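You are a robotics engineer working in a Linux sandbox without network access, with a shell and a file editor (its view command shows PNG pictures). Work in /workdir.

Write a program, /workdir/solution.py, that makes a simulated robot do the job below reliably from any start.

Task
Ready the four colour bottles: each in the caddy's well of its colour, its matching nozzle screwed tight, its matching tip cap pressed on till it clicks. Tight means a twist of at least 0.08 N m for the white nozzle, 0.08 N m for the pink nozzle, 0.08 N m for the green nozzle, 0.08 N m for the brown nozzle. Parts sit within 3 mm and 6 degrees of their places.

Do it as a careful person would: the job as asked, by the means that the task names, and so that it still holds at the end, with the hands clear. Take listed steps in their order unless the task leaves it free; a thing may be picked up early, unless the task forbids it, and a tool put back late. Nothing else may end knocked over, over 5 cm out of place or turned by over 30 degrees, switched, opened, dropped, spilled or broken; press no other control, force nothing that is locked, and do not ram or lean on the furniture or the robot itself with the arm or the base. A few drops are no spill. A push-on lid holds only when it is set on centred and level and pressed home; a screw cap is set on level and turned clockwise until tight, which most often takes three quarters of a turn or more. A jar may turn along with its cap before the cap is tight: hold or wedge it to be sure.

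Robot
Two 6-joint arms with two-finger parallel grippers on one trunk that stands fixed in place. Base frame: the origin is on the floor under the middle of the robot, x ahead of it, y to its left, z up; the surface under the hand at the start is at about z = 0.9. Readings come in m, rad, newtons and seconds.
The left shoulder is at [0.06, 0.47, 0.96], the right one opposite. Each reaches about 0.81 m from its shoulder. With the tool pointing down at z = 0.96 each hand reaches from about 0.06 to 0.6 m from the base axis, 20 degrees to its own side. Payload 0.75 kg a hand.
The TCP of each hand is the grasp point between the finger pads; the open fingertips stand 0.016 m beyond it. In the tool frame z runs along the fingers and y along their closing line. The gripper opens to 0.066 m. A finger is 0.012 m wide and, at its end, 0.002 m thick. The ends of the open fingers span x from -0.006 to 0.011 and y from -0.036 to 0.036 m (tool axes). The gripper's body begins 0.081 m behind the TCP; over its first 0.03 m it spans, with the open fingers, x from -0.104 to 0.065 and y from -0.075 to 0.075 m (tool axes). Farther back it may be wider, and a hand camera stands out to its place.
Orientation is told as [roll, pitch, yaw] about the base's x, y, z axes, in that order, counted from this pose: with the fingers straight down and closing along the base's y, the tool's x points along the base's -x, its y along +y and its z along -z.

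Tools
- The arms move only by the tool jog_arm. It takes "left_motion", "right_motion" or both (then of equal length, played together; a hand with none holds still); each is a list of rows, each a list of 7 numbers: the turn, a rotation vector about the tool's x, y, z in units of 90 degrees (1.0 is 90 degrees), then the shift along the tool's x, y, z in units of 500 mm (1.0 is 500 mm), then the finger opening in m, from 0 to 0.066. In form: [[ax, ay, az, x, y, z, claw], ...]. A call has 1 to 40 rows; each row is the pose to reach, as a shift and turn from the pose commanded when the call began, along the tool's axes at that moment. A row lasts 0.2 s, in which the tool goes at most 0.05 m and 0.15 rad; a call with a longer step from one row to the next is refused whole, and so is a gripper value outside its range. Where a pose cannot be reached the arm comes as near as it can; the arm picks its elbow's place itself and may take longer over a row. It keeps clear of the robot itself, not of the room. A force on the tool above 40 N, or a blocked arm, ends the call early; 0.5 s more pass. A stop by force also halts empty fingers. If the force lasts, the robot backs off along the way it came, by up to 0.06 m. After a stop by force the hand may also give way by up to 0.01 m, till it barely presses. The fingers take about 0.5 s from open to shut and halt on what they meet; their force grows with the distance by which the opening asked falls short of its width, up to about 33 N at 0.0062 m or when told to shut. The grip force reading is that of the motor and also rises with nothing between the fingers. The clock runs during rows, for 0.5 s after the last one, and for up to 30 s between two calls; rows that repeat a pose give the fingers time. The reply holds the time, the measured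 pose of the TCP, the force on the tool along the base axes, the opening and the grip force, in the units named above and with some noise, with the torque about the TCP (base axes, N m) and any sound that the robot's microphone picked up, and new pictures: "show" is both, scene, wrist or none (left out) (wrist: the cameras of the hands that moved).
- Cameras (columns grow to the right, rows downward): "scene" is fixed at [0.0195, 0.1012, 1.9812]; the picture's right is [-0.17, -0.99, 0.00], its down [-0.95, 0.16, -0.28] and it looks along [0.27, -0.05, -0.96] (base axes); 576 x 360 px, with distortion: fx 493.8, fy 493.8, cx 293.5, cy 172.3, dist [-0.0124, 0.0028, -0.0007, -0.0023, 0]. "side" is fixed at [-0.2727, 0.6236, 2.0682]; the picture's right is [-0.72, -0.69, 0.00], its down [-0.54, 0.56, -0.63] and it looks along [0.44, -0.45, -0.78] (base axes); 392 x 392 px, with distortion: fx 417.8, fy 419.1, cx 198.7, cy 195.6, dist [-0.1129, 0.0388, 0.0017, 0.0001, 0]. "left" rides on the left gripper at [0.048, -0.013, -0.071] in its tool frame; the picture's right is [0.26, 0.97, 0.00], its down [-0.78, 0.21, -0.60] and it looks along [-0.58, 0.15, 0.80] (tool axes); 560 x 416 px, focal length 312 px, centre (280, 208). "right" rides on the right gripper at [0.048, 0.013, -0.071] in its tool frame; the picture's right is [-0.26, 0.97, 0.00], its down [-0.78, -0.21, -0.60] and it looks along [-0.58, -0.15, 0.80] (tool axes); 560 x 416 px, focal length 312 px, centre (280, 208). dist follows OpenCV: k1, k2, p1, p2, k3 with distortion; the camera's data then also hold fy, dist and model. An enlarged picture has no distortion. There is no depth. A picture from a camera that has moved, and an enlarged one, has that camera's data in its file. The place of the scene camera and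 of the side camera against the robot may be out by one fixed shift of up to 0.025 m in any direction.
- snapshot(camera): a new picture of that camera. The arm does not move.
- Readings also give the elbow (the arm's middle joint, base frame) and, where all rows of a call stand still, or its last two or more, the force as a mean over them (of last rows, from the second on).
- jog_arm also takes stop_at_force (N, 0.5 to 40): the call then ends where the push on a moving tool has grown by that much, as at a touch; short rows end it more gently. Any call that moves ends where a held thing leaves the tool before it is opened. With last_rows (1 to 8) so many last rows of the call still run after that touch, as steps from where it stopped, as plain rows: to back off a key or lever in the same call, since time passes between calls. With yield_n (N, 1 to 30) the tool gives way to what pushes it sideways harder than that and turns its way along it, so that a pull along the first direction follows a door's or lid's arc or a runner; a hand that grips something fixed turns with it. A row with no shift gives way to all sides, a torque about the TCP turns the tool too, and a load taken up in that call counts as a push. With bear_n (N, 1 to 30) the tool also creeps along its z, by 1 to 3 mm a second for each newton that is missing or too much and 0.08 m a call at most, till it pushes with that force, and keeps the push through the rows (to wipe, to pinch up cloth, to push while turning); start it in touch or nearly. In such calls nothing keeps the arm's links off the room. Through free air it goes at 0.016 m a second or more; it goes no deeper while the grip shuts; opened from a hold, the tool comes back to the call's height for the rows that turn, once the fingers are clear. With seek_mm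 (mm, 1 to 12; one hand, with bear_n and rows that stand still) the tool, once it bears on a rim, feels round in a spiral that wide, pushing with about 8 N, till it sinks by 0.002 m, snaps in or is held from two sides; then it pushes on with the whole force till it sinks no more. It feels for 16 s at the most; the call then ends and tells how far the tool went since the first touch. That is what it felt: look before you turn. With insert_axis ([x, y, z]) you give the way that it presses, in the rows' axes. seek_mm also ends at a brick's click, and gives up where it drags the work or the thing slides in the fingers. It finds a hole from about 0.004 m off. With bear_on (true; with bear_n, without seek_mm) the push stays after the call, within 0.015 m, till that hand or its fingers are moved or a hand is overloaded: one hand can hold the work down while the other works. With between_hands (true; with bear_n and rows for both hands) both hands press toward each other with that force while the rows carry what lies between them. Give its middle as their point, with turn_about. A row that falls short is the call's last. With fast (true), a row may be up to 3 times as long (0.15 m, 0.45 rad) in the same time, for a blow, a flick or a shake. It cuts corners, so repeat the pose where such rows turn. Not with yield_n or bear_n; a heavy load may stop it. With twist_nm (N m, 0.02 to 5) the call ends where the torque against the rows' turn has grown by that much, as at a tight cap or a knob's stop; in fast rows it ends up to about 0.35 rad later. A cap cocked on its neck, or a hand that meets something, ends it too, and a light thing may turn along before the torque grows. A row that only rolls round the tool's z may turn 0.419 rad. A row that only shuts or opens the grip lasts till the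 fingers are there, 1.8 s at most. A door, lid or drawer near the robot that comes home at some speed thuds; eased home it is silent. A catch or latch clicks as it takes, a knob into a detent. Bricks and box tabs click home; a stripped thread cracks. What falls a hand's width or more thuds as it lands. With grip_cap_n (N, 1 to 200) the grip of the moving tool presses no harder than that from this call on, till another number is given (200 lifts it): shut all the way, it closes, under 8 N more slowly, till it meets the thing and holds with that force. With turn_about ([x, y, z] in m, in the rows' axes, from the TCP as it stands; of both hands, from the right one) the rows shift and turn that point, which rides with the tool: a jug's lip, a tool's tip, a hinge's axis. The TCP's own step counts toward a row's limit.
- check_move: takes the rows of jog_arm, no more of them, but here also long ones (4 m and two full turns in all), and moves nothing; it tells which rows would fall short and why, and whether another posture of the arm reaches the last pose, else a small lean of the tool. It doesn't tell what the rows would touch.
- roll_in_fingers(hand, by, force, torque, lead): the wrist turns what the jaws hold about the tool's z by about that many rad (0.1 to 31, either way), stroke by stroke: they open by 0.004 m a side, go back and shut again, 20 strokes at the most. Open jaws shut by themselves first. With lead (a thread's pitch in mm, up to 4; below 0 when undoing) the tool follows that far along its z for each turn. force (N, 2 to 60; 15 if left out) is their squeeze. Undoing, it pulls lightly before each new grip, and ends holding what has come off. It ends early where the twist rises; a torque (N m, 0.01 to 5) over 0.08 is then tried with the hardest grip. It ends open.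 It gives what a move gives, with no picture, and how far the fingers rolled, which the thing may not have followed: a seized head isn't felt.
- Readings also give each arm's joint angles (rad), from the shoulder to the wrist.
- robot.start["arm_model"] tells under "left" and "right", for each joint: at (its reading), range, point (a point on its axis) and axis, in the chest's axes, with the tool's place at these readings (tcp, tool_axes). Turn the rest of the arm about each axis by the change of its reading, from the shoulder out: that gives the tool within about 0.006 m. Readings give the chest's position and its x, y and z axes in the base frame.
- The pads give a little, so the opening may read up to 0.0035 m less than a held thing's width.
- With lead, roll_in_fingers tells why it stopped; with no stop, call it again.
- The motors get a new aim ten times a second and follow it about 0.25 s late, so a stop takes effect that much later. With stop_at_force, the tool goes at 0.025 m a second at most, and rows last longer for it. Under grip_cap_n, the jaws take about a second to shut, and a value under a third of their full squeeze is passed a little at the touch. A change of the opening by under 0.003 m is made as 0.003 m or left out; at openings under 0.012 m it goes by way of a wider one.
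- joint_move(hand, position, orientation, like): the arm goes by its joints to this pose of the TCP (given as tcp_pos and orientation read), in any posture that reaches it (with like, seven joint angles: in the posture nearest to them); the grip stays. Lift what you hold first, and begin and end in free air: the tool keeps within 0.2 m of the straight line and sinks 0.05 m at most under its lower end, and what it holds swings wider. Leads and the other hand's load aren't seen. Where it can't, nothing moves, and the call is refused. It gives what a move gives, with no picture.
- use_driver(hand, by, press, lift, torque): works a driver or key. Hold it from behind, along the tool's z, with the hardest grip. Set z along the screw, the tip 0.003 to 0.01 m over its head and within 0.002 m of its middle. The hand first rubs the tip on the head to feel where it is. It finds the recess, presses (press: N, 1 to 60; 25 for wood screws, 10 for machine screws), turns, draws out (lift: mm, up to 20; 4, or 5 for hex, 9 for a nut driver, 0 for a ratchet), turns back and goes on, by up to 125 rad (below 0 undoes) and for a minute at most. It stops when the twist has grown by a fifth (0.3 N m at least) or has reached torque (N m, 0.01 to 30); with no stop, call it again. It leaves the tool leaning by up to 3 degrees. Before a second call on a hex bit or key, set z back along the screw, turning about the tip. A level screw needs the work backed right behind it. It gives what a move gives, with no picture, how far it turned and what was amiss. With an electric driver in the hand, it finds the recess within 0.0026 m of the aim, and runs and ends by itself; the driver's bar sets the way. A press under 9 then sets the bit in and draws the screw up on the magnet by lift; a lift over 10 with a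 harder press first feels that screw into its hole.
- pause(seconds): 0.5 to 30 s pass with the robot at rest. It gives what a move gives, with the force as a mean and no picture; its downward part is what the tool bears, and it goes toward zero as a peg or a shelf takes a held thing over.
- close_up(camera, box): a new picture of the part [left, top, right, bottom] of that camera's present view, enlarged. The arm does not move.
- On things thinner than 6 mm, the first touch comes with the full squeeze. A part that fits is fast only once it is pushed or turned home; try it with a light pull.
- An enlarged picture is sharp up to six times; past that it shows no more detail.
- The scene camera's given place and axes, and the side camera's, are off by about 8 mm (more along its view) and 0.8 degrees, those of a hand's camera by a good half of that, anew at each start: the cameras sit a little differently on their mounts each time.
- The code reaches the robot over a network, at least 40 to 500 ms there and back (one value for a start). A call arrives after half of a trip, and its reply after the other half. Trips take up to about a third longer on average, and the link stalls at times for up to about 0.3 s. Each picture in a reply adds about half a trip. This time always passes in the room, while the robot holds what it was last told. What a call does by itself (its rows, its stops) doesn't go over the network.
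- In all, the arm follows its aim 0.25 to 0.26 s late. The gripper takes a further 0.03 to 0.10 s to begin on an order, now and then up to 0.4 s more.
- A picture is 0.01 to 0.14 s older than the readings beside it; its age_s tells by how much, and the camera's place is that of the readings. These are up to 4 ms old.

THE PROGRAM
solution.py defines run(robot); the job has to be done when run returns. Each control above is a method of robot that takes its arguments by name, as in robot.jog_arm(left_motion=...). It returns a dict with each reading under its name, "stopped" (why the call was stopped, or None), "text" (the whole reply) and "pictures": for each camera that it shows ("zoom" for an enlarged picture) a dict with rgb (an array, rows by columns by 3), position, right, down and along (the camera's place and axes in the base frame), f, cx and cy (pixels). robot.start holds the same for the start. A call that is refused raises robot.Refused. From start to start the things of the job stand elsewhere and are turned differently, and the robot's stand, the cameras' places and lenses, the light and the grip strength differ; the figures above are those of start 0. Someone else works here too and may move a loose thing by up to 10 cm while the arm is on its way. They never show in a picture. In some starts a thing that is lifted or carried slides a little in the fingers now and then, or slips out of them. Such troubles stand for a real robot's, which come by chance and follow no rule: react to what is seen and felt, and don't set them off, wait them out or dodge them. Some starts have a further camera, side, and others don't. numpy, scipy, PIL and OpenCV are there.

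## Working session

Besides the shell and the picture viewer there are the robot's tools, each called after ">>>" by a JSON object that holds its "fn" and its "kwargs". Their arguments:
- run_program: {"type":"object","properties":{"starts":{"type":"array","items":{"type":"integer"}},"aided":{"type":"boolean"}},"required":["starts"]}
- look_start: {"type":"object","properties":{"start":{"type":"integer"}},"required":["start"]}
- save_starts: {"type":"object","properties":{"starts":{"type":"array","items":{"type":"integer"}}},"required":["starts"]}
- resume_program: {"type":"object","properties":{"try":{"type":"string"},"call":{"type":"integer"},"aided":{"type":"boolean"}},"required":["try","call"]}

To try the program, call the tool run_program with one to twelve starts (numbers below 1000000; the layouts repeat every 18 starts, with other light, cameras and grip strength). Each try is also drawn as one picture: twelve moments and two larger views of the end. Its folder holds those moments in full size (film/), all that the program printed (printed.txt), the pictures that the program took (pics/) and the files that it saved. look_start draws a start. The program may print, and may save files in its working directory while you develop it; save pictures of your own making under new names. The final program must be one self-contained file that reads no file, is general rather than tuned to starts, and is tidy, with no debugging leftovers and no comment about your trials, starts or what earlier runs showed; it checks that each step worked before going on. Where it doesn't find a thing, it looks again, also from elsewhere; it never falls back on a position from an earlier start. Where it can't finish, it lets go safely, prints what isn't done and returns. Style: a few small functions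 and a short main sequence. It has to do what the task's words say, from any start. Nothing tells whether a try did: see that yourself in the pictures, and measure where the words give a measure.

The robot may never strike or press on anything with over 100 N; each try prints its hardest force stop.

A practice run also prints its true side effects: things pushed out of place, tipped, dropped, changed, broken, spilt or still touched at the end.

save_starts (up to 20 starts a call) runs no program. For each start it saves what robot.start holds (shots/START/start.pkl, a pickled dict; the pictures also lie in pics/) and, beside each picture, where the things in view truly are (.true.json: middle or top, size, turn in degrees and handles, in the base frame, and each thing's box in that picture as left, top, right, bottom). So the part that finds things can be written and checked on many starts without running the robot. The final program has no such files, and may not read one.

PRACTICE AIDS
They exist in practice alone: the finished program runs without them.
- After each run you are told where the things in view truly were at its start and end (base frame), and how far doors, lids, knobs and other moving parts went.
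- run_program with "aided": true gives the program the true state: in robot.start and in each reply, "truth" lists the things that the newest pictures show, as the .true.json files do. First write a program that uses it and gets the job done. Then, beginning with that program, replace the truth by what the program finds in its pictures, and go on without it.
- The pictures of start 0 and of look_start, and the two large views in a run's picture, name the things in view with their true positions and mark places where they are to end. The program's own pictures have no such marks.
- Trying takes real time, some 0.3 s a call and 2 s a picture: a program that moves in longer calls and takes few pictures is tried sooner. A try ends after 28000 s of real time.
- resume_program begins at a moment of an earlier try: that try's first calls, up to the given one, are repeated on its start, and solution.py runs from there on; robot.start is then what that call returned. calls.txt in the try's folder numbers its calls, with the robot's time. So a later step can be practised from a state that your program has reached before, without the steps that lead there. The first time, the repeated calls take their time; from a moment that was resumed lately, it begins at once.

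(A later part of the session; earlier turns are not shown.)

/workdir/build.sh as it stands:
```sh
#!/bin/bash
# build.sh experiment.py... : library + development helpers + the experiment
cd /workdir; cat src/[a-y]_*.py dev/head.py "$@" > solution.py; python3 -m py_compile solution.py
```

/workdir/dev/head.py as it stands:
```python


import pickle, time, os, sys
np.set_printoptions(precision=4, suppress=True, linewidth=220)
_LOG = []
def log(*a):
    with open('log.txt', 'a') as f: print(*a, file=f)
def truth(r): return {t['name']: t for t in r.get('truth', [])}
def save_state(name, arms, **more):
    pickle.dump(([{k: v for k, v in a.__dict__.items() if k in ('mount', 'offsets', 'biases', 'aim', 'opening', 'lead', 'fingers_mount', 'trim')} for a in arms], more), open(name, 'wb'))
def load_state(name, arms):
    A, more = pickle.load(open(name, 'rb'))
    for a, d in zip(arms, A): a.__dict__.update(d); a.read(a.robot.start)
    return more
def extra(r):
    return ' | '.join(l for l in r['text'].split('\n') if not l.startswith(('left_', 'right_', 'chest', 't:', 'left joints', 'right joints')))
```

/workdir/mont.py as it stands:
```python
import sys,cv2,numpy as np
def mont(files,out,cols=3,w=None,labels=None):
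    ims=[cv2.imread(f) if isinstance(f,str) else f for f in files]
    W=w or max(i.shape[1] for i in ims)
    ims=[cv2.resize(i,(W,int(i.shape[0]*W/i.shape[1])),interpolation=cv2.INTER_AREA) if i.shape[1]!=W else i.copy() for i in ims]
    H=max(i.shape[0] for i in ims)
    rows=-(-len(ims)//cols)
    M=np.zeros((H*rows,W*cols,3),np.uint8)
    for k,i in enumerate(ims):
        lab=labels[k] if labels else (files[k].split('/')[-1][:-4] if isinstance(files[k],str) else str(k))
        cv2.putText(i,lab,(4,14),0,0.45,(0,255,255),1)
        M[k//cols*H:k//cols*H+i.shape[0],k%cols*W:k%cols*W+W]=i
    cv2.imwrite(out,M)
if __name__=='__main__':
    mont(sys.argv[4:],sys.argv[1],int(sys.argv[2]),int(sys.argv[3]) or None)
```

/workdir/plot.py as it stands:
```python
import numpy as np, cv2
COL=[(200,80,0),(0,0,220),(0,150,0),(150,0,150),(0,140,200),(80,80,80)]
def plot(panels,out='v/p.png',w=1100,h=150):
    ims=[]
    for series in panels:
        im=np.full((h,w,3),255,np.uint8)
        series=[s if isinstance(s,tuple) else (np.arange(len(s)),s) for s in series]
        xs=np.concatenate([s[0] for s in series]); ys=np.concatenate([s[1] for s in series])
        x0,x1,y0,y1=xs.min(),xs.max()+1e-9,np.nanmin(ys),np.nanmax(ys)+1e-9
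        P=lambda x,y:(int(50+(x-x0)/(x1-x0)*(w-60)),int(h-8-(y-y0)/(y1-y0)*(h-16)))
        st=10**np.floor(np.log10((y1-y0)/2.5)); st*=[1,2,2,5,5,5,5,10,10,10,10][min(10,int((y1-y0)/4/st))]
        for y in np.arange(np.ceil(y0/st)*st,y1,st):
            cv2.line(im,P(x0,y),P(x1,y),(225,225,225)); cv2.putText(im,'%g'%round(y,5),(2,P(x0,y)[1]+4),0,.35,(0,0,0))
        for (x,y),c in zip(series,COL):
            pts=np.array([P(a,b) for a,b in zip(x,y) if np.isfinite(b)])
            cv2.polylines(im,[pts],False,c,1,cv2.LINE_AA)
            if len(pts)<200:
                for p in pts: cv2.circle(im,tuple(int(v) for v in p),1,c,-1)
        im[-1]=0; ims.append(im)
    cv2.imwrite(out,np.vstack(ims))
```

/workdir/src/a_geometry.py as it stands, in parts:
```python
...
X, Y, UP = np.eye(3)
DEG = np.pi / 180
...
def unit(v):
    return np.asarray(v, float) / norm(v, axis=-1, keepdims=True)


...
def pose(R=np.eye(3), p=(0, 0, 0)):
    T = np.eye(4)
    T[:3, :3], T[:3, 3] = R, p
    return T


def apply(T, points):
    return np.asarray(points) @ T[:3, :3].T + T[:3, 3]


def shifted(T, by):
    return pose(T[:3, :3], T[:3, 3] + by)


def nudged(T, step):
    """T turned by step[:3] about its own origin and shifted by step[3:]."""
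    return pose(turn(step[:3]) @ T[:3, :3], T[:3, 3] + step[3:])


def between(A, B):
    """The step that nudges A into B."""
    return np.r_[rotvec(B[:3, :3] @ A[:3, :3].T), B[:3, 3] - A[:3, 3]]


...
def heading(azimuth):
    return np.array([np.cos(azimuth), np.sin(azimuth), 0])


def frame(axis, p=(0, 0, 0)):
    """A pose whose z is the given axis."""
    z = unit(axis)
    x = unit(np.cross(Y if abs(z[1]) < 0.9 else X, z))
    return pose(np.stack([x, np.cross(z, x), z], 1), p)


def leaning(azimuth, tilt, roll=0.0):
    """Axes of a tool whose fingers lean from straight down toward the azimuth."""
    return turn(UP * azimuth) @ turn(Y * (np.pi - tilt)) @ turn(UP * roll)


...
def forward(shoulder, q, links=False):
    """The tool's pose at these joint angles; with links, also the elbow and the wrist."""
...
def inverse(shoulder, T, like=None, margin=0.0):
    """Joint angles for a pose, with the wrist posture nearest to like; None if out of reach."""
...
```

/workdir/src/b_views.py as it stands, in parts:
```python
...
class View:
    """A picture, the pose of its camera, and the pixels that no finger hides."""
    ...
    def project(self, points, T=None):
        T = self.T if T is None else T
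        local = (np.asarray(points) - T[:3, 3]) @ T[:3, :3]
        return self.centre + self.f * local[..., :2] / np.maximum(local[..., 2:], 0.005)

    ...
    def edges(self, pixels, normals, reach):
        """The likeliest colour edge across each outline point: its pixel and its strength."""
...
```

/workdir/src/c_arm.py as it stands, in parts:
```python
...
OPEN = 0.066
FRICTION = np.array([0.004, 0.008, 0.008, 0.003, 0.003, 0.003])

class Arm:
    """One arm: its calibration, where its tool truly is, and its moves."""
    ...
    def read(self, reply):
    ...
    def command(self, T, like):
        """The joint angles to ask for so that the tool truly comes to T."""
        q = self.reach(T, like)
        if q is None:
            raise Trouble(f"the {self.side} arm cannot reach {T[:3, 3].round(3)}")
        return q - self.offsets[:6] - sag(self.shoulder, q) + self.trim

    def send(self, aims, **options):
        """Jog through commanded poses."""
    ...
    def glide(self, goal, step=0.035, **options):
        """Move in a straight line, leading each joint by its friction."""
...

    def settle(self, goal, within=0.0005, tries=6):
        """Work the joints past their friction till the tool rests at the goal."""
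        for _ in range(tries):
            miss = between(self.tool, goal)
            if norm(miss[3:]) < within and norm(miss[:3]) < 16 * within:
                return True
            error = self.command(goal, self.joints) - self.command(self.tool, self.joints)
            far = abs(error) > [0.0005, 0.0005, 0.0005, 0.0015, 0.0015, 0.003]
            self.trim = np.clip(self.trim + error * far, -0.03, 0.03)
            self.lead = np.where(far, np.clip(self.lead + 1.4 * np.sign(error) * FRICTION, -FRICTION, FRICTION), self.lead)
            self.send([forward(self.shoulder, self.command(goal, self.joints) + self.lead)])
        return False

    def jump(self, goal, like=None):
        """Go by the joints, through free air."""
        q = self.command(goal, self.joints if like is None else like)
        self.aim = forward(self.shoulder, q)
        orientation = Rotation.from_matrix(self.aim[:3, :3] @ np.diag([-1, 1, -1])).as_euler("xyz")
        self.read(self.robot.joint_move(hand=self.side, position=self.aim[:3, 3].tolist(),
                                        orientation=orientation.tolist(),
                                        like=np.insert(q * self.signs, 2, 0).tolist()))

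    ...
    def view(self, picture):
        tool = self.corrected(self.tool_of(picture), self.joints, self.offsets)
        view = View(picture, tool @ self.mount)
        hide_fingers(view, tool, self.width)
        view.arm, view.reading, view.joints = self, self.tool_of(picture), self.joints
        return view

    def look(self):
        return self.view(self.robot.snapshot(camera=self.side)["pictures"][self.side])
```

>>> {"fn": "run_program", "kwargs": {"starts": [0], "aided": true}}

```text
start 0: the program ran to its end; ended at 130 s after 145 calls; force stops 0; side effects: none; picture: runs/010_start0/film.png
truly, at the start (base frame, m): colour caddy middle [0.389, -0.008, 0.921], turned -96.0 degrees; white squeeze bottle middle [0.4, 0.24, 0.967], turned -100.0 degrees; pink squeeze bottle middle [0.31, 0.24, 0.967], turned -92.0 degrees; green squeeze bottle middle [0.33, 0.321, 0.967], turned -7.0 degrees; brown squeeze bottle middle [0.4, 0.33, 0.967], turned -76.0 degrees; white nozzle middle [0.395, -0.31, 0.93], turned -90.0 degrees; pink nozzle middle [0.247, -0.298, 0.911], turned -168.0 degrees; green nozzle middle [0.324, -0.461, 0.915], turned 114.0 degrees; brown nozzle middle [0.387, -0.26, 0.93], turned -90.0 degrees; white tip cap middle [0.343, -0.282, 0.914], turned -55.0 degrees; pink tip cap middle [0.265, -0.093, 0.906], turned 117.0 degrees; green tip cap middle [0.478, -0.271, 0.906], turned 74.0 degrees; brown tip cap middle [0.315, -0.31, 0.917], turned -90.0 degrees; nozzle board middle [0.355, -0.285, 0.907], turned -90.0 degrees; digital scale tare button middle [0.544, 0.48, 0.919], slid to -0.0 (shut 0.0, open 0.002); bottle board middle [0.355, 0.285, 0.904], turned -90.0 degrees
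truly, at the end (base frame, m): colour caddy middle [0.389, -0.008, 0.921], turned -96.0 degrees; white squeeze bottle middle [0.4, 0.24, 0.967], turned -100.0 degrees; pink squeeze bottle middle [0.31, 0.24, 0.967], turned -92.0 degrees; green squeeze bottle middle [0.33, 0.321, 0.967], turned -7.0 degrees; brown squeeze bottle middle [0.4, 0.33, 0.967], turned -76.0 degrees; white nozzle middle [0.395, -0.31, 0.93], turned -90.0 degrees; pink nozzle middle [0.247, -0.298, 0.911], turned -168.0 degrees; green nozzle middle [0.324, -0.461, 0.915], turned 114.0 degrees; brown nozzle middle [0.387, -0.26, 0.93], turned -90.0 degrees; pink tip cap middle [0.265, -0.093, 0.906], turned 117.0 degrees; green tip cap middle [0.478, -0.271, 0.906], turned 74.0 degrees; nozzle board middle [0.355, -0.285, 0.907], turned -90.0 degrees; digital scale tare button middle [0.544, 0.48, 0.919], slid to -0.0 (shut 0.0, open 0.002); bottle board middle [0.355, 0.285, 0.904], turned -90.0 degrees; digital scale middle [0.63, 0.535, 0.909], turned -90.0 degrees; colour bottle leaflet middle [0.585, 0.013, 1.033], turned -89.0 degrees
truly, parts that move: digital scale tare button slides from 0 (shut) to 2 (open) mm: -0 at the start, -0 to -0 on the way, -0 at the end
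```

```bash
cd /workdir; cat runs/010_start0/log.txt; python3 - <<'E'
import pickle, numpy as np
from plot import plot
D=pickle.load(open('runs/010_start0/D.pkl','rb'))
c=np.array([d[1] for d in D]); m=np.array([d[2] for d in D]); j=np.array([d[3] for d in D])
plot([[(c[:,i]-c[0,i])*1e3,(m[:,i]-m[:,i].mean())*1e3,(j[:,i]-m[:,i].mean())*1e3] for i in range(6)])
print(np.diff([d[4] for d in D])[:10])
E
```

```text
t: 130.1
left_tcp_pos: [0.3965, 0.47, 1.1209]
left_orientation: [0.0, 0.019, -0.005]
left_wrist_force: [0.4, -0.8, -0.6]
left_ft_torque: [0.02, 0.0, -0.01]
left_gripper_width: 0.066
left_finger_force: 0.0
left_joint angles: [0.0, -0.044, 0.0, 1.419, 0.0, 1.787, -0.005]
left_elbow: [0.106, 0.4699, 1.2621]
right_tcp_pos: [0.3298, -0.2, 1.0615]
right_orientation: [-0.002, -0.44, 0.702]
right_wrist_force: [0.7, -0.1, 1.0]
right_ft_torque: [-0.07, -0.01, 0.04]
right_gripper_width: 0.066
right_finger_force: 0.0
right_joint angles: [0.81, -0.201, 0.0, 1.85, -0.056, 1.056, 0.126]
right_elbow: [0.0589, -0.4709, 1.266]
chest position: [-0.0001, -0.0, 0.9601]
chest axes: [[1.0, 0.0, 0.0], [0.0, 1.0, 0.0], [0.0, 0.0, 1.0]]
[0.9 0.9 0.8 0.9 0.9 0.9 0.9 0.9 0.9 0.9]
```

View /workdir/v/p.png

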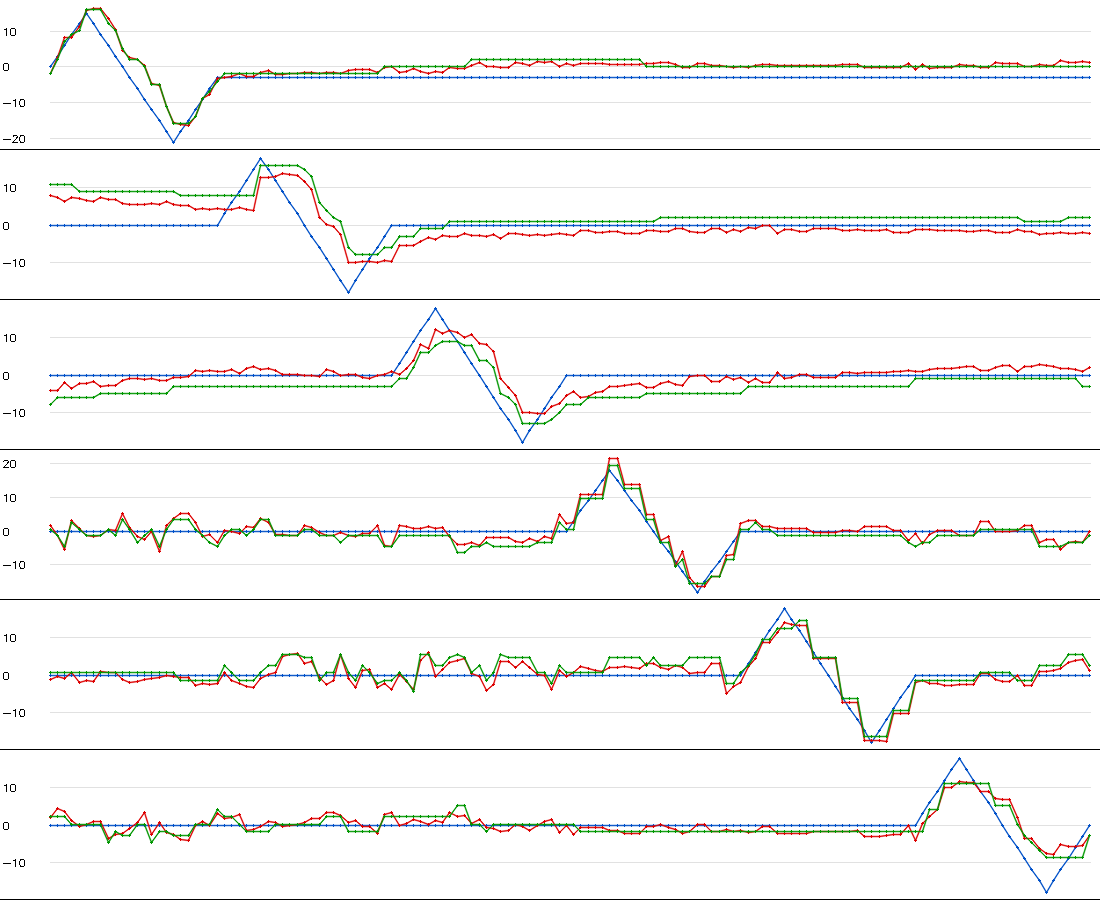

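```bash
cd /workdir; cat > dev/e3.py <<'E'
def run(robot):
    A = Arm(robot, 'right')
    G = pose(leaning(40 * DEG, 25 * DEG), [.33, -.2, 1.06])
    A.jump(G)
    q0 = A.command(G, A.joints)
    D = []
    q = q0.copy()
    for i in range(5):
        for s in [1] * 6 + [-1] * 12 + [1] * 6:
            q[i] += s * 0.003
            A.send([forward(A.shoulder, q + np.eye(6)[5] * w * 0.02) for w in (1, -1, 1, -1, 0)])
            D.append((i, q.copy(), inverse(A.shoulder, A.reading, q), A.joints.copy(), A.reply['t']))
    pickle.dump(D, open('D.pkl', 'wb'))
E
./build.sh dev/e3.py
```

```text
(no output)
```

>>> {"fn": "run_program", "kwargs": {"starts": [0], "aided": true}}

```text
start 0: the program ran to its end; ended at 206 s after 121 calls; force stops 0; side effects: none; picture: runs/011_start0/film.png
truly, at the start (base frame, m): colour caddy middle [0.389, -0.008, 0.921], turned -96.0 degrees; white squeeze bottle middle [0.4, 0.24, 0.967], turned -100.0 degrees; pink squeeze bottle middle [0.31, 0.24, 0.967], turned -92.0 degrees; green squeeze bottle middle [0.33, 0.321, 0.967], turned -7.0 degrees; brown squeeze bottle middle [0.4, 0.33, 0.967], turned -76.0 degrees; white nozzle middle [0.395, -0.31, 0.93], turned -90.0 degrees; pink nozzle middle [0.247, -0.298, 0.911], turned -168.0 degrees; green nozzle middle [0.324, -0.461, 0.915], turned 114.0 degrees; brown nozzle middle [0.387, -0.26, 0.93], turned -90.0 degrees; white tip cap middle [0.343, -0.282, 0.914], turned -55.0 degrees; pink tip cap middle [0.265, -0.093, 0.906], turned 117.0 degrees; green tip cap middle [0.478, -0.271, 0.906], turned 74.0 degrees; brown tip cap middle [0.315, -0.31, 0.917], turned -90.0 degrees; nozzle board middle [0.355, -0.285, 0.907], turned -90.0 degrees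; digital scale tare button middle [0.544, 0.48, 0.919], slid to -0.0 (shut 0.0, open 0.002); bottle board middle [0.355, 0.285, 0.904], turned -90.0 degrees
truly, at the end (base frame, m): colour caddy middle [0.389, -0.008, 0.921], turned -96.0 degrees; white squeeze bottle middle [0.4, 0.24, 0.967], turned -100.0 degrees; pink squeeze bottle middle [0.31, 0.24, 0.967], turned -92.0 degrees; green squeeze bottle middle [0.33, 0.321, 0.967], turned -7.0 degrees; brown squeeze bottle middle [0.4, 0.33, 0.967], turned -76.0 degrees; white nozzle middle [0.395, -0.31, 0.93], turned -90.0 degrees; pink nozzle middle [0.247, -0.298, 0.911], turned -168.0 degrees; green nozzle middle [0.324, -0.461, 0.915], turned 114.0 degrees; brown nozzle middle [0.387, -0.26, 0.93], turned -90.0 degrees; pink tip cap middle [0.265, -0.093, 0.906], turned 117.0 degrees; green tip cap middle [0.478, -0.271, 0.906], turned 74.0 degrees; nozzle board middle [0.355, -0.285, 0.907], turned -90.0 degrees; digital scale tare button middle [0.544, 0.48, 0.919], slid to -0.0 (shut 0.0, open 0.002); bottle board middle [0.355, 0.285, 0.904], turned -90.0 degrees; digital scale middle [0.63, 0.535, 0.909], turned -90.0 degrees; colour bottle leaflet middle [0.585, 0.013, 1.033], turned -89.0 degrees
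truly, parts that move: digital scale tare button slides from 0 (shut) to 2 (open) mm: -0 at the start, -0 to -0 on the way, -0 at the end
```

```bash
cd /workdir; python3 - <<'E'
import pickle, numpy as np
from plot import plot
D=pickle.load(open('runs/011_start0/D.pkl','rb'))
c=np.array([d[1] for d in D]); m=np.array([d[2] for d in D]); j=np.array([d[3] for d in D])
plot([[(c[:,i]-c[0,i])*1e3,(m[:,i]-m[:,i].mean())*1e3,(j[:,i]-m[:,i].mean())*1e3] for i in range(6)])
E
```

```text
(no output)
```

View /workdir/v/p.png

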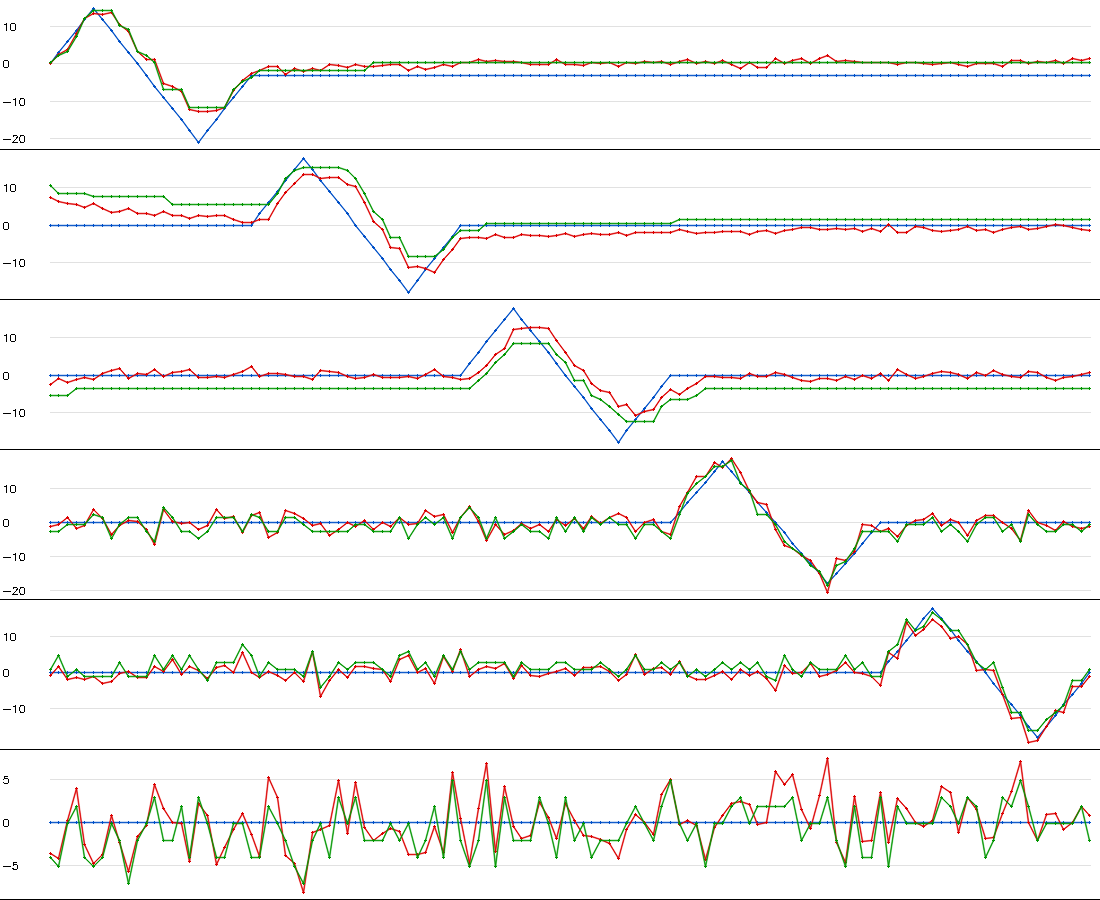

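```bash
cd /workdir; python3 - <<'E'
s=open('src/c_arm.py').read()
i=s.index('    def settle'); j=s.index('    def jump')
s=s[:i]+'''    def settle(self, goal, across=0.0008, height=0.0015, tries=7):
        """Work the joints past their friction till the tool rests at the goal."""
        for _ in range(tries):
            miss = between(self.tool, goal)
            if norm(miss[3:5]) < across and abs(miss[5]) < height and norm(miss[:3]) < 0.015:
                return True
            error = self.command(goal, self.joints) - self.command(self.tool, self.joints)
            self.trim = np.clip(self.trim + 0.4 * error, -0.03, 0.03)
            self.lead = np.clip(self.lead + 1.2 * error, -FRICTION, FRICTION)
            self.send([forward(self.shoulder, self.command(goal, self.joints) + self.lead)])
        return False

'''+s[j:]
s=s.replace("FRICTION = np.array([0.004, 0.008, 0.008, 0.003, 0.003, 0.003])","FRICTION = np.array([0.003, 0.006, 0.006, 0, 0, 0])")
open('src/c_arm.py','w').write(s)
E
cat >> dev/head.py <<'E'
def resume(robot, run):
    arms = [Arm(robot, 'right'), Arm(robot, 'left')]
    more = load_state('/workdir/runs/' + run, arms)
    return arms, more
def zoom(A, centre, radius, name=None):
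    v = A.look(); c = v.project(centre); r = max(35, v.f * radius / norm(centre - v.T[:3, 3]))
    box = [c[0] - r * 560 / 416, c[1] - r, c[0] + r * 560 / 416, c[1] + r]
    dx = max(0, -box[0]) - max(0, box[2] - 560); dy = max(0, -box[1]) - max(0, box[3] - 416)
    box = np.clip(np.add(box, [dx, dy, dx, dy]), 0, [560, 416, 560, 416])
    p = A.robot.close_up(camera=A.side, box=[int(b) for b in box])['pictures']['zoom']
    if name:
        cv2.imwrite(name + '.png', p['rgb'][::-1, ::-1, ::-1].copy())
        pickle.dump(dict(rgb=p['rgb'], f=p['f'], cx=p['cx'], cy=p['cy'], T=v.T, centre=centre, tool=A.tool, width=A.width, pos=p['position'], along=p['along']), open(name + '.pkl', 'wb'))
    return p
E
cat > dev/e4.py <<'E'
def run(robot):
    (R, L), S = resume(robot, '008_start0/state.pkl')
    off = S['caddy'][:3, 3] - [0.389, -0.008, 0.942]
    n = []
    def shot(A, c, az, tilt, dist, rad, name):
        c = c + off
        Rm = leaning(az * DEG, tilt * DEG)
        T = pose(Rm, c - Rm @ A.mount[:3, :3] @ unit([0, -0.1, 1]) * dist - Rm @ A.mount[:3, 3])
        A.jump(shifted(T, 0.12 * UP)); A.glide(T)
        t = A.reply['t']; A.settle(T); n.append(round((A.reply['t'] - t) / .9))
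        log(name, T[:3, 3], (between(A.tool, T) * 1e3).round(1), n[-1])
        zoom(A, c, rad, name)
        if 'bottle' in name: zoom(A, c + 0.045 * UP, 0.02, name + 'top'); zoom(A, c - 0.045 * UP, 0.02, name + 'bot')
        A.glide(shifted(T, 0.12 * UP))
    shot(L, np.array([.4, .33, .967]), -70, 35, .2, .065, 'bottleA')
    shot(L, np.array([.33, .321, .967]), -10, 35, .2, .065, 'bottleB')
    shot(R, np.array([.395, -.31, .93]), 60, 30, .13, .028, 'nozzleA')
    shot(R, np.array([.387, -.26, .93]), -10, 30, .16, .028, 'nozzleB')
    shot(R, np.array([.315, -.31, .917]), 20, 25, .125, .012, 'capA')
    shot(R, np.array([.343, -.282, .914]), 35, 0, .125, .012, 'capB')
    shot(R, np.array([.265, -.093, .906]), 27, 10, .125, .012, 'capC')
    shot(R, np.array([.265, -.093, .906]), 100, 20, .125, .012, 'capD')
    shot(R, np.array([.478, -.271, .906]), 65, 10, .16, .012, 'capE')
    shot(R, np.array([.324, -.461, .915]), 24, 0, .14, .028, 'nozzleC')
    shot(R, np.array([.324, -.461, .915]), 95, 20, .14, .028, 'nozzleD')
    shot(R, np.array([.247, -.298, .911]), 90, 10, .14, .028, 'nozzleE')
E
./build.sh dev/e4.py
```

```text
(no output)
```

>>> {"fn": "resume_program", "kwargs": {"try": "008_start0", "call": 38, "aided": true}}

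```text
start 0: the program ran to its end; ended at 138 s after 78 calls; force stops 0; side effects: none; picture: runs/012_start0/film.png
truly, at the start (base frame, m): colour caddy middle [0.389, -0.008, 0.921], turned -96.0 degrees; white squeeze bottle middle [0.4, 0.24, 0.967], turned -100.0 degrees; pink squeeze bottle middle [0.31, 0.24, 0.967], turned -92.0 degrees; green squeeze bottle middle [0.33, 0.321, 0.967], turned -7.0 degrees; brown squeeze bottle middle [0.4, 0.33, 0.967], turned -76.0 degrees; white nozzle middle [0.395, -0.31, 0.93], turned -90.0 degrees; pink nozzle middle [0.247, -0.298, 0.911], turned -168.0 degrees; green nozzle middle [0.324, -0.461, 0.915], turned 114.0 degrees; brown nozzle middle [0.387, -0.26, 0.93], turned -90.0 degrees; white tip cap middle [0.343, -0.282, 0.914], turned -55.0 degrees; pink tip cap middle [0.265, -0.093, 0.906], turned 117.0 degrees; green tip cap middle [0.478, -0.271, 0.906], turned 74.0 degrees; brown tip cap middle [0.315, -0.31, 0.917], turned -90.0 degrees; nozzle board middle [0.355, -0.285, 0.907], turned -90.0 degrees; digital scale tare button middle [0.544, 0.48, 0.919], slid to -0.0 (shut 0.0, open 0.002); bottle board middle [0.355, 0.285, 0.904], turned -90.0 degrees
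truly, at the end (base frame, m): colour caddy middle [0.389, -0.008, 0.921], turned -96.0 degrees; white squeeze bottle middle [0.4, 0.24, 0.967], turned -100.0 degrees; pink squeeze bottle middle [0.31, 0.24, 0.967], turned -92.0 degrees; green squeeze bottle middle [0.33, 0.321, 0.967], turned -7.0 degrees; brown squeeze bottle middle [0.4, 0.33, 0.967], turned -76.0 degrees; white nozzle middle [0.395, -0.31, 0.93], turned -90.0 degrees; pink nozzle middle [0.247, -0.298, 0.911], turned -168.0 degrees; green nozzle middle [0.324, -0.461, 0.915], turned 114.0 degrees; brown nozzle middle [0.387, -0.26, 0.93], turned -90.0 degrees; white tip cap middle [0.343, -0.282, 0.914], turned -55.0 degrees; pink tip cap middle [0.265, -0.093, 0.906], turned 117.0 degrees; green tip cap middle [0.478, -0.271, 0.906], turned 74.0 degrees; brown tip cap middle [0.315, -0.31, 0.917], turned -90.0 degrees; nozzle board middle [0.355, -0.285, 0.907], turned -90.0 degrees; bottle board middle [0.355, 0.285, 0.904], turned -90.0 degrees; nozzle cap middle [0.554, -0.532, 1.061], turned -70.0 degrees
truly, parts that move: digital scale tare button slides from 0 (shut) to 2 (open) mm: -0 at the start, -0 to -0 on the way, -0 at the end
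```

```bash
cd /workdir; d=$(ls -d runs/* | tail -1); echo $d; cat $d/log.txt; python3 mont.py v/m.png 4 420 $d/bottle*.png $d/nozzle*.png $d/cap*.png
```

```text
runs/012_start0
bottleA [0.3546 0.4267 1.0214] [ 3.7  0.1  1.5  0.1  0.5 -0. ] 2
bottleB [0.2239 0.3239 1.0214] [ 0.  -0.   2.1 -0.3 -0.   0.5] 3
nozzleA [ 0.3845 -0.3366  0.9567] [-0.8  1.  -1.7 -0.2  0.7 -0. ] 1
nozzleB [ 0.3402 -0.2474  0.9719] [ 1.3 -0.4 -3.9  0.2  0.6  0.7] 2
capA [ 0.2992 -0.3191  0.9432] [-2.  -6.3 -8.6  0.6 -0.5 -0.6] 0
capB [ 0.3404 -0.2889  0.9472] [-1.4  3.9  1.   0.5 -0.4 -1.4] 0
capC [ 0.2569 -0.1012  0.9371] [-3.8 -0.1 -0.6  0.3  0.1 -0. ] 1
capD [ 0.2726 -0.1155  0.9341] [ 2.8 -0.4  6.8 -0.1 -0.2  0.5] 0
capE [ 0.4625 -0.3044  0.9639] [-0.5 -1.8  2.4 -0.2 -0.3  0.4] 1
nozzleC [ 0.3133 -0.4673  0.9611] [-2.3 -0.2 -4.3 -0.7 -0.1  1.5] 0
nozzleD [ 0.3289 -0.495   0.9528] [ 1.8 -8.1 -2.3 -0.2  0.6  0.5] 0
nozzleE [ 0.2492 -0.3248  0.9536] [ 0.1 -3.8  3.  -0.4  0.3  0.5] 0
```

View /workdir/v/m.png

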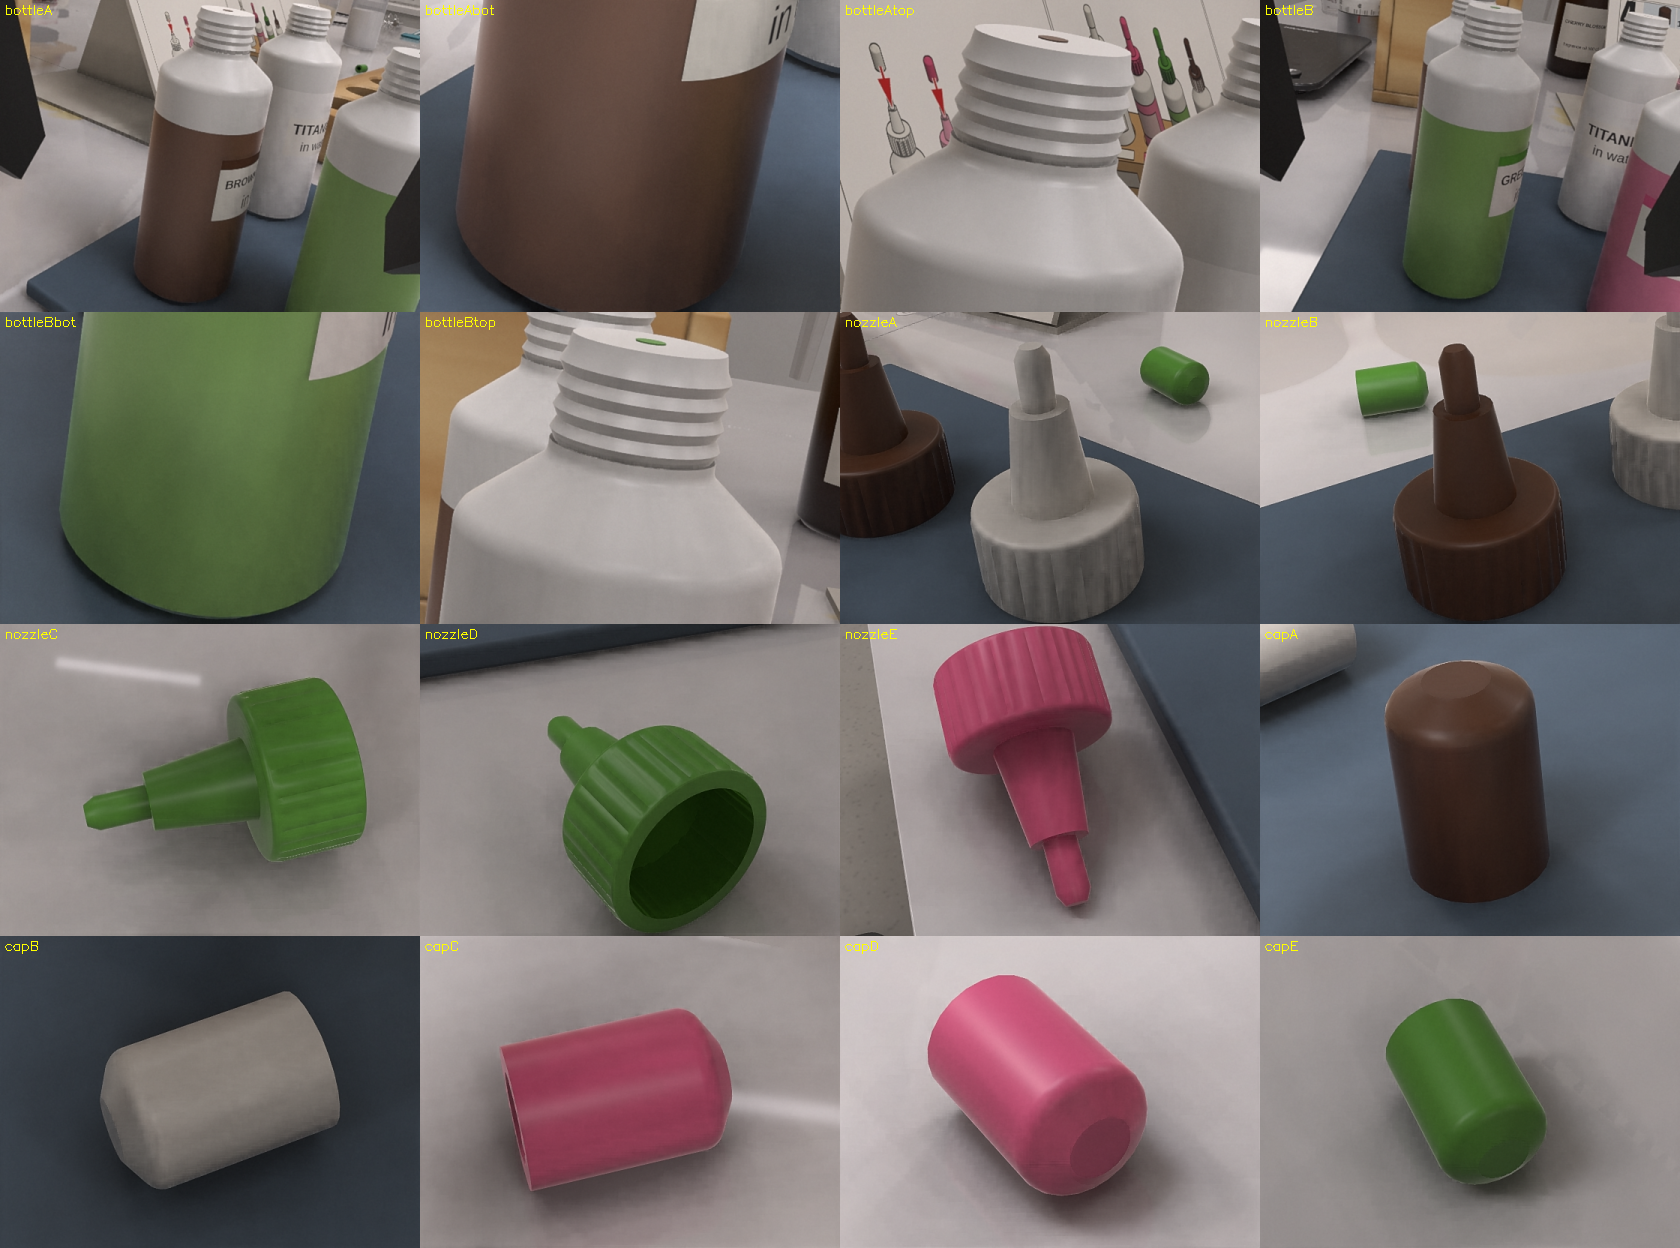

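```bash
cd /workdir; cat > dev/prof.py <<'E'
import sys; sys.path.insert(0,'/workdir')
exec(open('/workdir/src/a_geometry.py').read()); exec(open('/workdir/src/b_views.py').read())
import pickle
from mont import mont
RING=np.array([heading(a) for a in np.arange(48)*7.5*DEG])
def body(pieces): return [np.vstack([RING*r+UP*z for z,r in p])*1e-3 for p in pieces]
def outline(view,B,T,step=4):
    pix=[view.project(apply(T,b)) for b in B]
    hulls=[cv2.convexHull(p.astype(np.float32),returnPoints=False).ravel() for p in pix]
    out=[]
    for k,(p,h) in enumerate(zip(pix,hulls)):
        h2=np.roll(h,-1); L=norm(p[h2]-p[h],axis=1); cum=np.r_[0,np.cumsum(L)]
        s=np.arange(step/2,cum[-1],step); i=np.searchsorted(cum,s)-1; t=(s-cum[i])/L[i]
        q=p[h[i]]*(1-t[:,None])+p[h2[i]]*t[:,None]; d=unit(p[h2[i]]-p[h[i]]); n=np.c_[d[:,1],-d[:,0]]
        for j in range(len(q)):
            if all(cv2.pointPolygonTest(pix[m][hulls[m]].astype(np.float32),tuple(map(float,q[j])),True)<-2 for m in range(len(B)) if m!=k):
                out.append((k,h[i[j]],h2[i[j]],t[j],q[j],n[j]))
    return [np.array(c) for c in zip(*out)]
def load(n):
    d=pickle.load(open('/workdir/runs/012_start0/%s.pkl'%n,'rb')); return View(d,d['T']),d
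def ax(yaw,tilt): return np.array([np.cos(yaw*DEG)*np.sin(tilt*DEG),np.sin(yaw*DEG)*np.sin(tilt*DEG),np.cos(tilt*DEG)])
def fit(names,poses,make,p0,half,free=True):
    V=[load(n) for n in names]; p=np.array(p0,float)
    def pts(B,o,v,T):
        k,a,b,t=o[:4]; A=np.vstack(B); st=np.r_[0,np.cumsum([len(x) for x in B])][k]
        pa,pb=v.project(apply(T,A[st+a])),v.project(apply(T,A[st+b])); return pa*(1-t[:,None])+pb*t[:,None]
    Ts=[]
    for (v,d),(a,c) in zip(V,poses):
        c=d['centre']+c; Ts.append(frame(a,c-a*half))
    for it,reach in enumerate((30,30,20,20,12,8,5,4,3,3,2,2)):
        B=body(make(p)); O=[outline(v,B,T) for (v,d),T in zip(V,Ts)]
        F=[v.edges(o[4],o[5],reach) for (v,d),o in zip(V,O)]
        def res(x,split=False):
            B=body(make(p+x[6*len(V):]*1e3)); r=[(((pts(B,o,v,nudged(T,x[6*i:6*i+6]))-f[0])*o[5]).sum(1))[f[1]>2] for i,((v,d),o,f,T) in enumerate(zip(V,O,F,Ts))]
            return r if split else np.concatenate(r+[x[6*len(V):]*(1e5 if it<4 else 1e3),x[:6*len(V)]*np.tile([30,30,30,1000,1000,1000],len(V))])
        x=least_squares(res,np.zeros(6*len(V)+len(p)),loss='cauchy',f_scale=reach/4,x_scale=.01,max_nfev=10).x
        r=res(x,True); Ts=[nudged(T,x[6*i:6*i+6]) for i,T in enumerate(Ts)]; p=p+x[6*len(V):]*1e3
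    print(p.round(2)); ims=[]
    for n,(v,d),T,ri in zip(names,V,Ts,r):
        print(n,np.median(abs(ri)).round(2),(abs(ri)<1).mean().round(2),((apply(T,UP*half)-d['centre'])*1e3).round(1),T[:3,2].round(3))
        im=d['rgb'][...,::-1].copy()
        for q in outline(v,body(make(p)),T)[4]: cv2.circle(im,(int(q[0]),int(q[1])),0,(0,255,255),-1)
        cv2.imwrite('/workdir/v/f_%s.png'%n,im[::-1,::-1]); ims.append('/workdir/v/f_%s.png'%n)
    return ims
Z=np.zeros(3); I=[]
I+=fit(['nozzleA','nozzleB','nozzleC','nozzleD','nozzleE'],[(UP,Z),(UP,Z),(ax(114,90),Z),(ax(114,90),Z),(ax(-168,114),Z)],
  lambda p:[[(0,p[9]),(p[10],15),(p[0]-p[1],15),(p[0],15-p[1])],[(p[0],p[2]),(p[3],p[4])],[(p[3],p[5]),(p[6],p[5]),(p[8],p[7])]],[15,1,7.5,34,5,2.75,43,1.7,45,14.7,.5],.0225)
I+=fit(['capA','capB','capC','capD','capE'],[(UP,Z),(ax(-55+180,90),Z),(ax(117+180,90),Z),(ax(117+180,90),Z),(ax(74+180,90),Z)],
  lambda p:[[(0,6.5),(p[0],6.5),(p[1],p[2]),(p[3],p[4])]],[15.5,17,5.8,19,3],.0095)
I+=fit(['bottleA','bottleB','bottleAtop','bottleBtop','bottleAbot','bottleBbot'],[(UP,Z),(UP,Z),(UP,-.045*UP),(UP,-.045*UP),(UP,.045*UP),(UP,.045*UP)],
  lambda p:[[(0,p[0]),(p[1],22.5),(p[2],22.5),(p[3],p[4]),(p[5],p[6])],[(p[5],p[7]),(117,p[7]),(119,p[8])]],[21,2,90,93,21,104,10.5,11,10.3],.0595)
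mont(I,'/workdir/v/m.png',4,420)
E
python3 dev/prof.py
```

```text
[15.67  0.7   7.21 33.73  5.15  2.96 42.74  1.83 44.8  14.85  0.31]
nozzleA 0.36 0.76 [-1.8 -2.   2.3] [-0.011 -0.008  1.   ]
nozzleB 0.2 0.95 [-1.4  0.1  1.4] [-0.006  0.002  1.   ]
nozzleC 0.25 0.89 [-2.5 -0.9  1.4] [-0.413  0.911  0.006]
nozzleD 0.25 0.91 [-2.4 -1.7  1.5] [-0.408  0.913 -0.005]
nozzleE 0.16 0.83 [ 0.2  4.2 -2.2] [-0.931  0.004 -0.365]
[16.29 17.32  5.97 19.04  2.98]
capA 0.22 0.95 [-1.  -0.2  1.4] [0.    0.004 1.   ]
capB 0.1 0.99 [-1.1 -0.8  1.2] [-0.676  0.737 -0.009]
capC 0.16 0.91 [-0.4  0.6 -0.2] [ 0.446 -0.895  0.007]
capD 0.21 0.99 [-0.4  0.3 -0. ] [ 0.446 -0.895  0.002]
capE 0.22 0.94 [-0.4 -0.7  0. ] [-0.279 -0.959 -0.038]
[ 19.42   3.06  92.82  94.84  21.5  103.92  10.1   11.1   10.19]
bottleA 0.33 0.9 [1.9 1.5 0.3] [-0.011  0.001  1.   ]
bottleB 0.17 0.94 [ 0.9 -0.6  1.7] [-0.014  0.002  1.   ]
bottleAtop 0.42 0.8 [ -1.2   6.8 -44. ] [ 0.1   -0.196  0.975]
bottleBtop 0.18 0.87 [  1.3  -0.6 -43.4] [-0.006  0.001  1.   ]
bottleAbot 0.28 0.94 [ 2.   1.  44.6] [-0.014  0.004  1.   ]
bottleBbot 0.14 0.98 [ 1.3 -0.6 46.6] [-0.006  0.001  1.   ]
```

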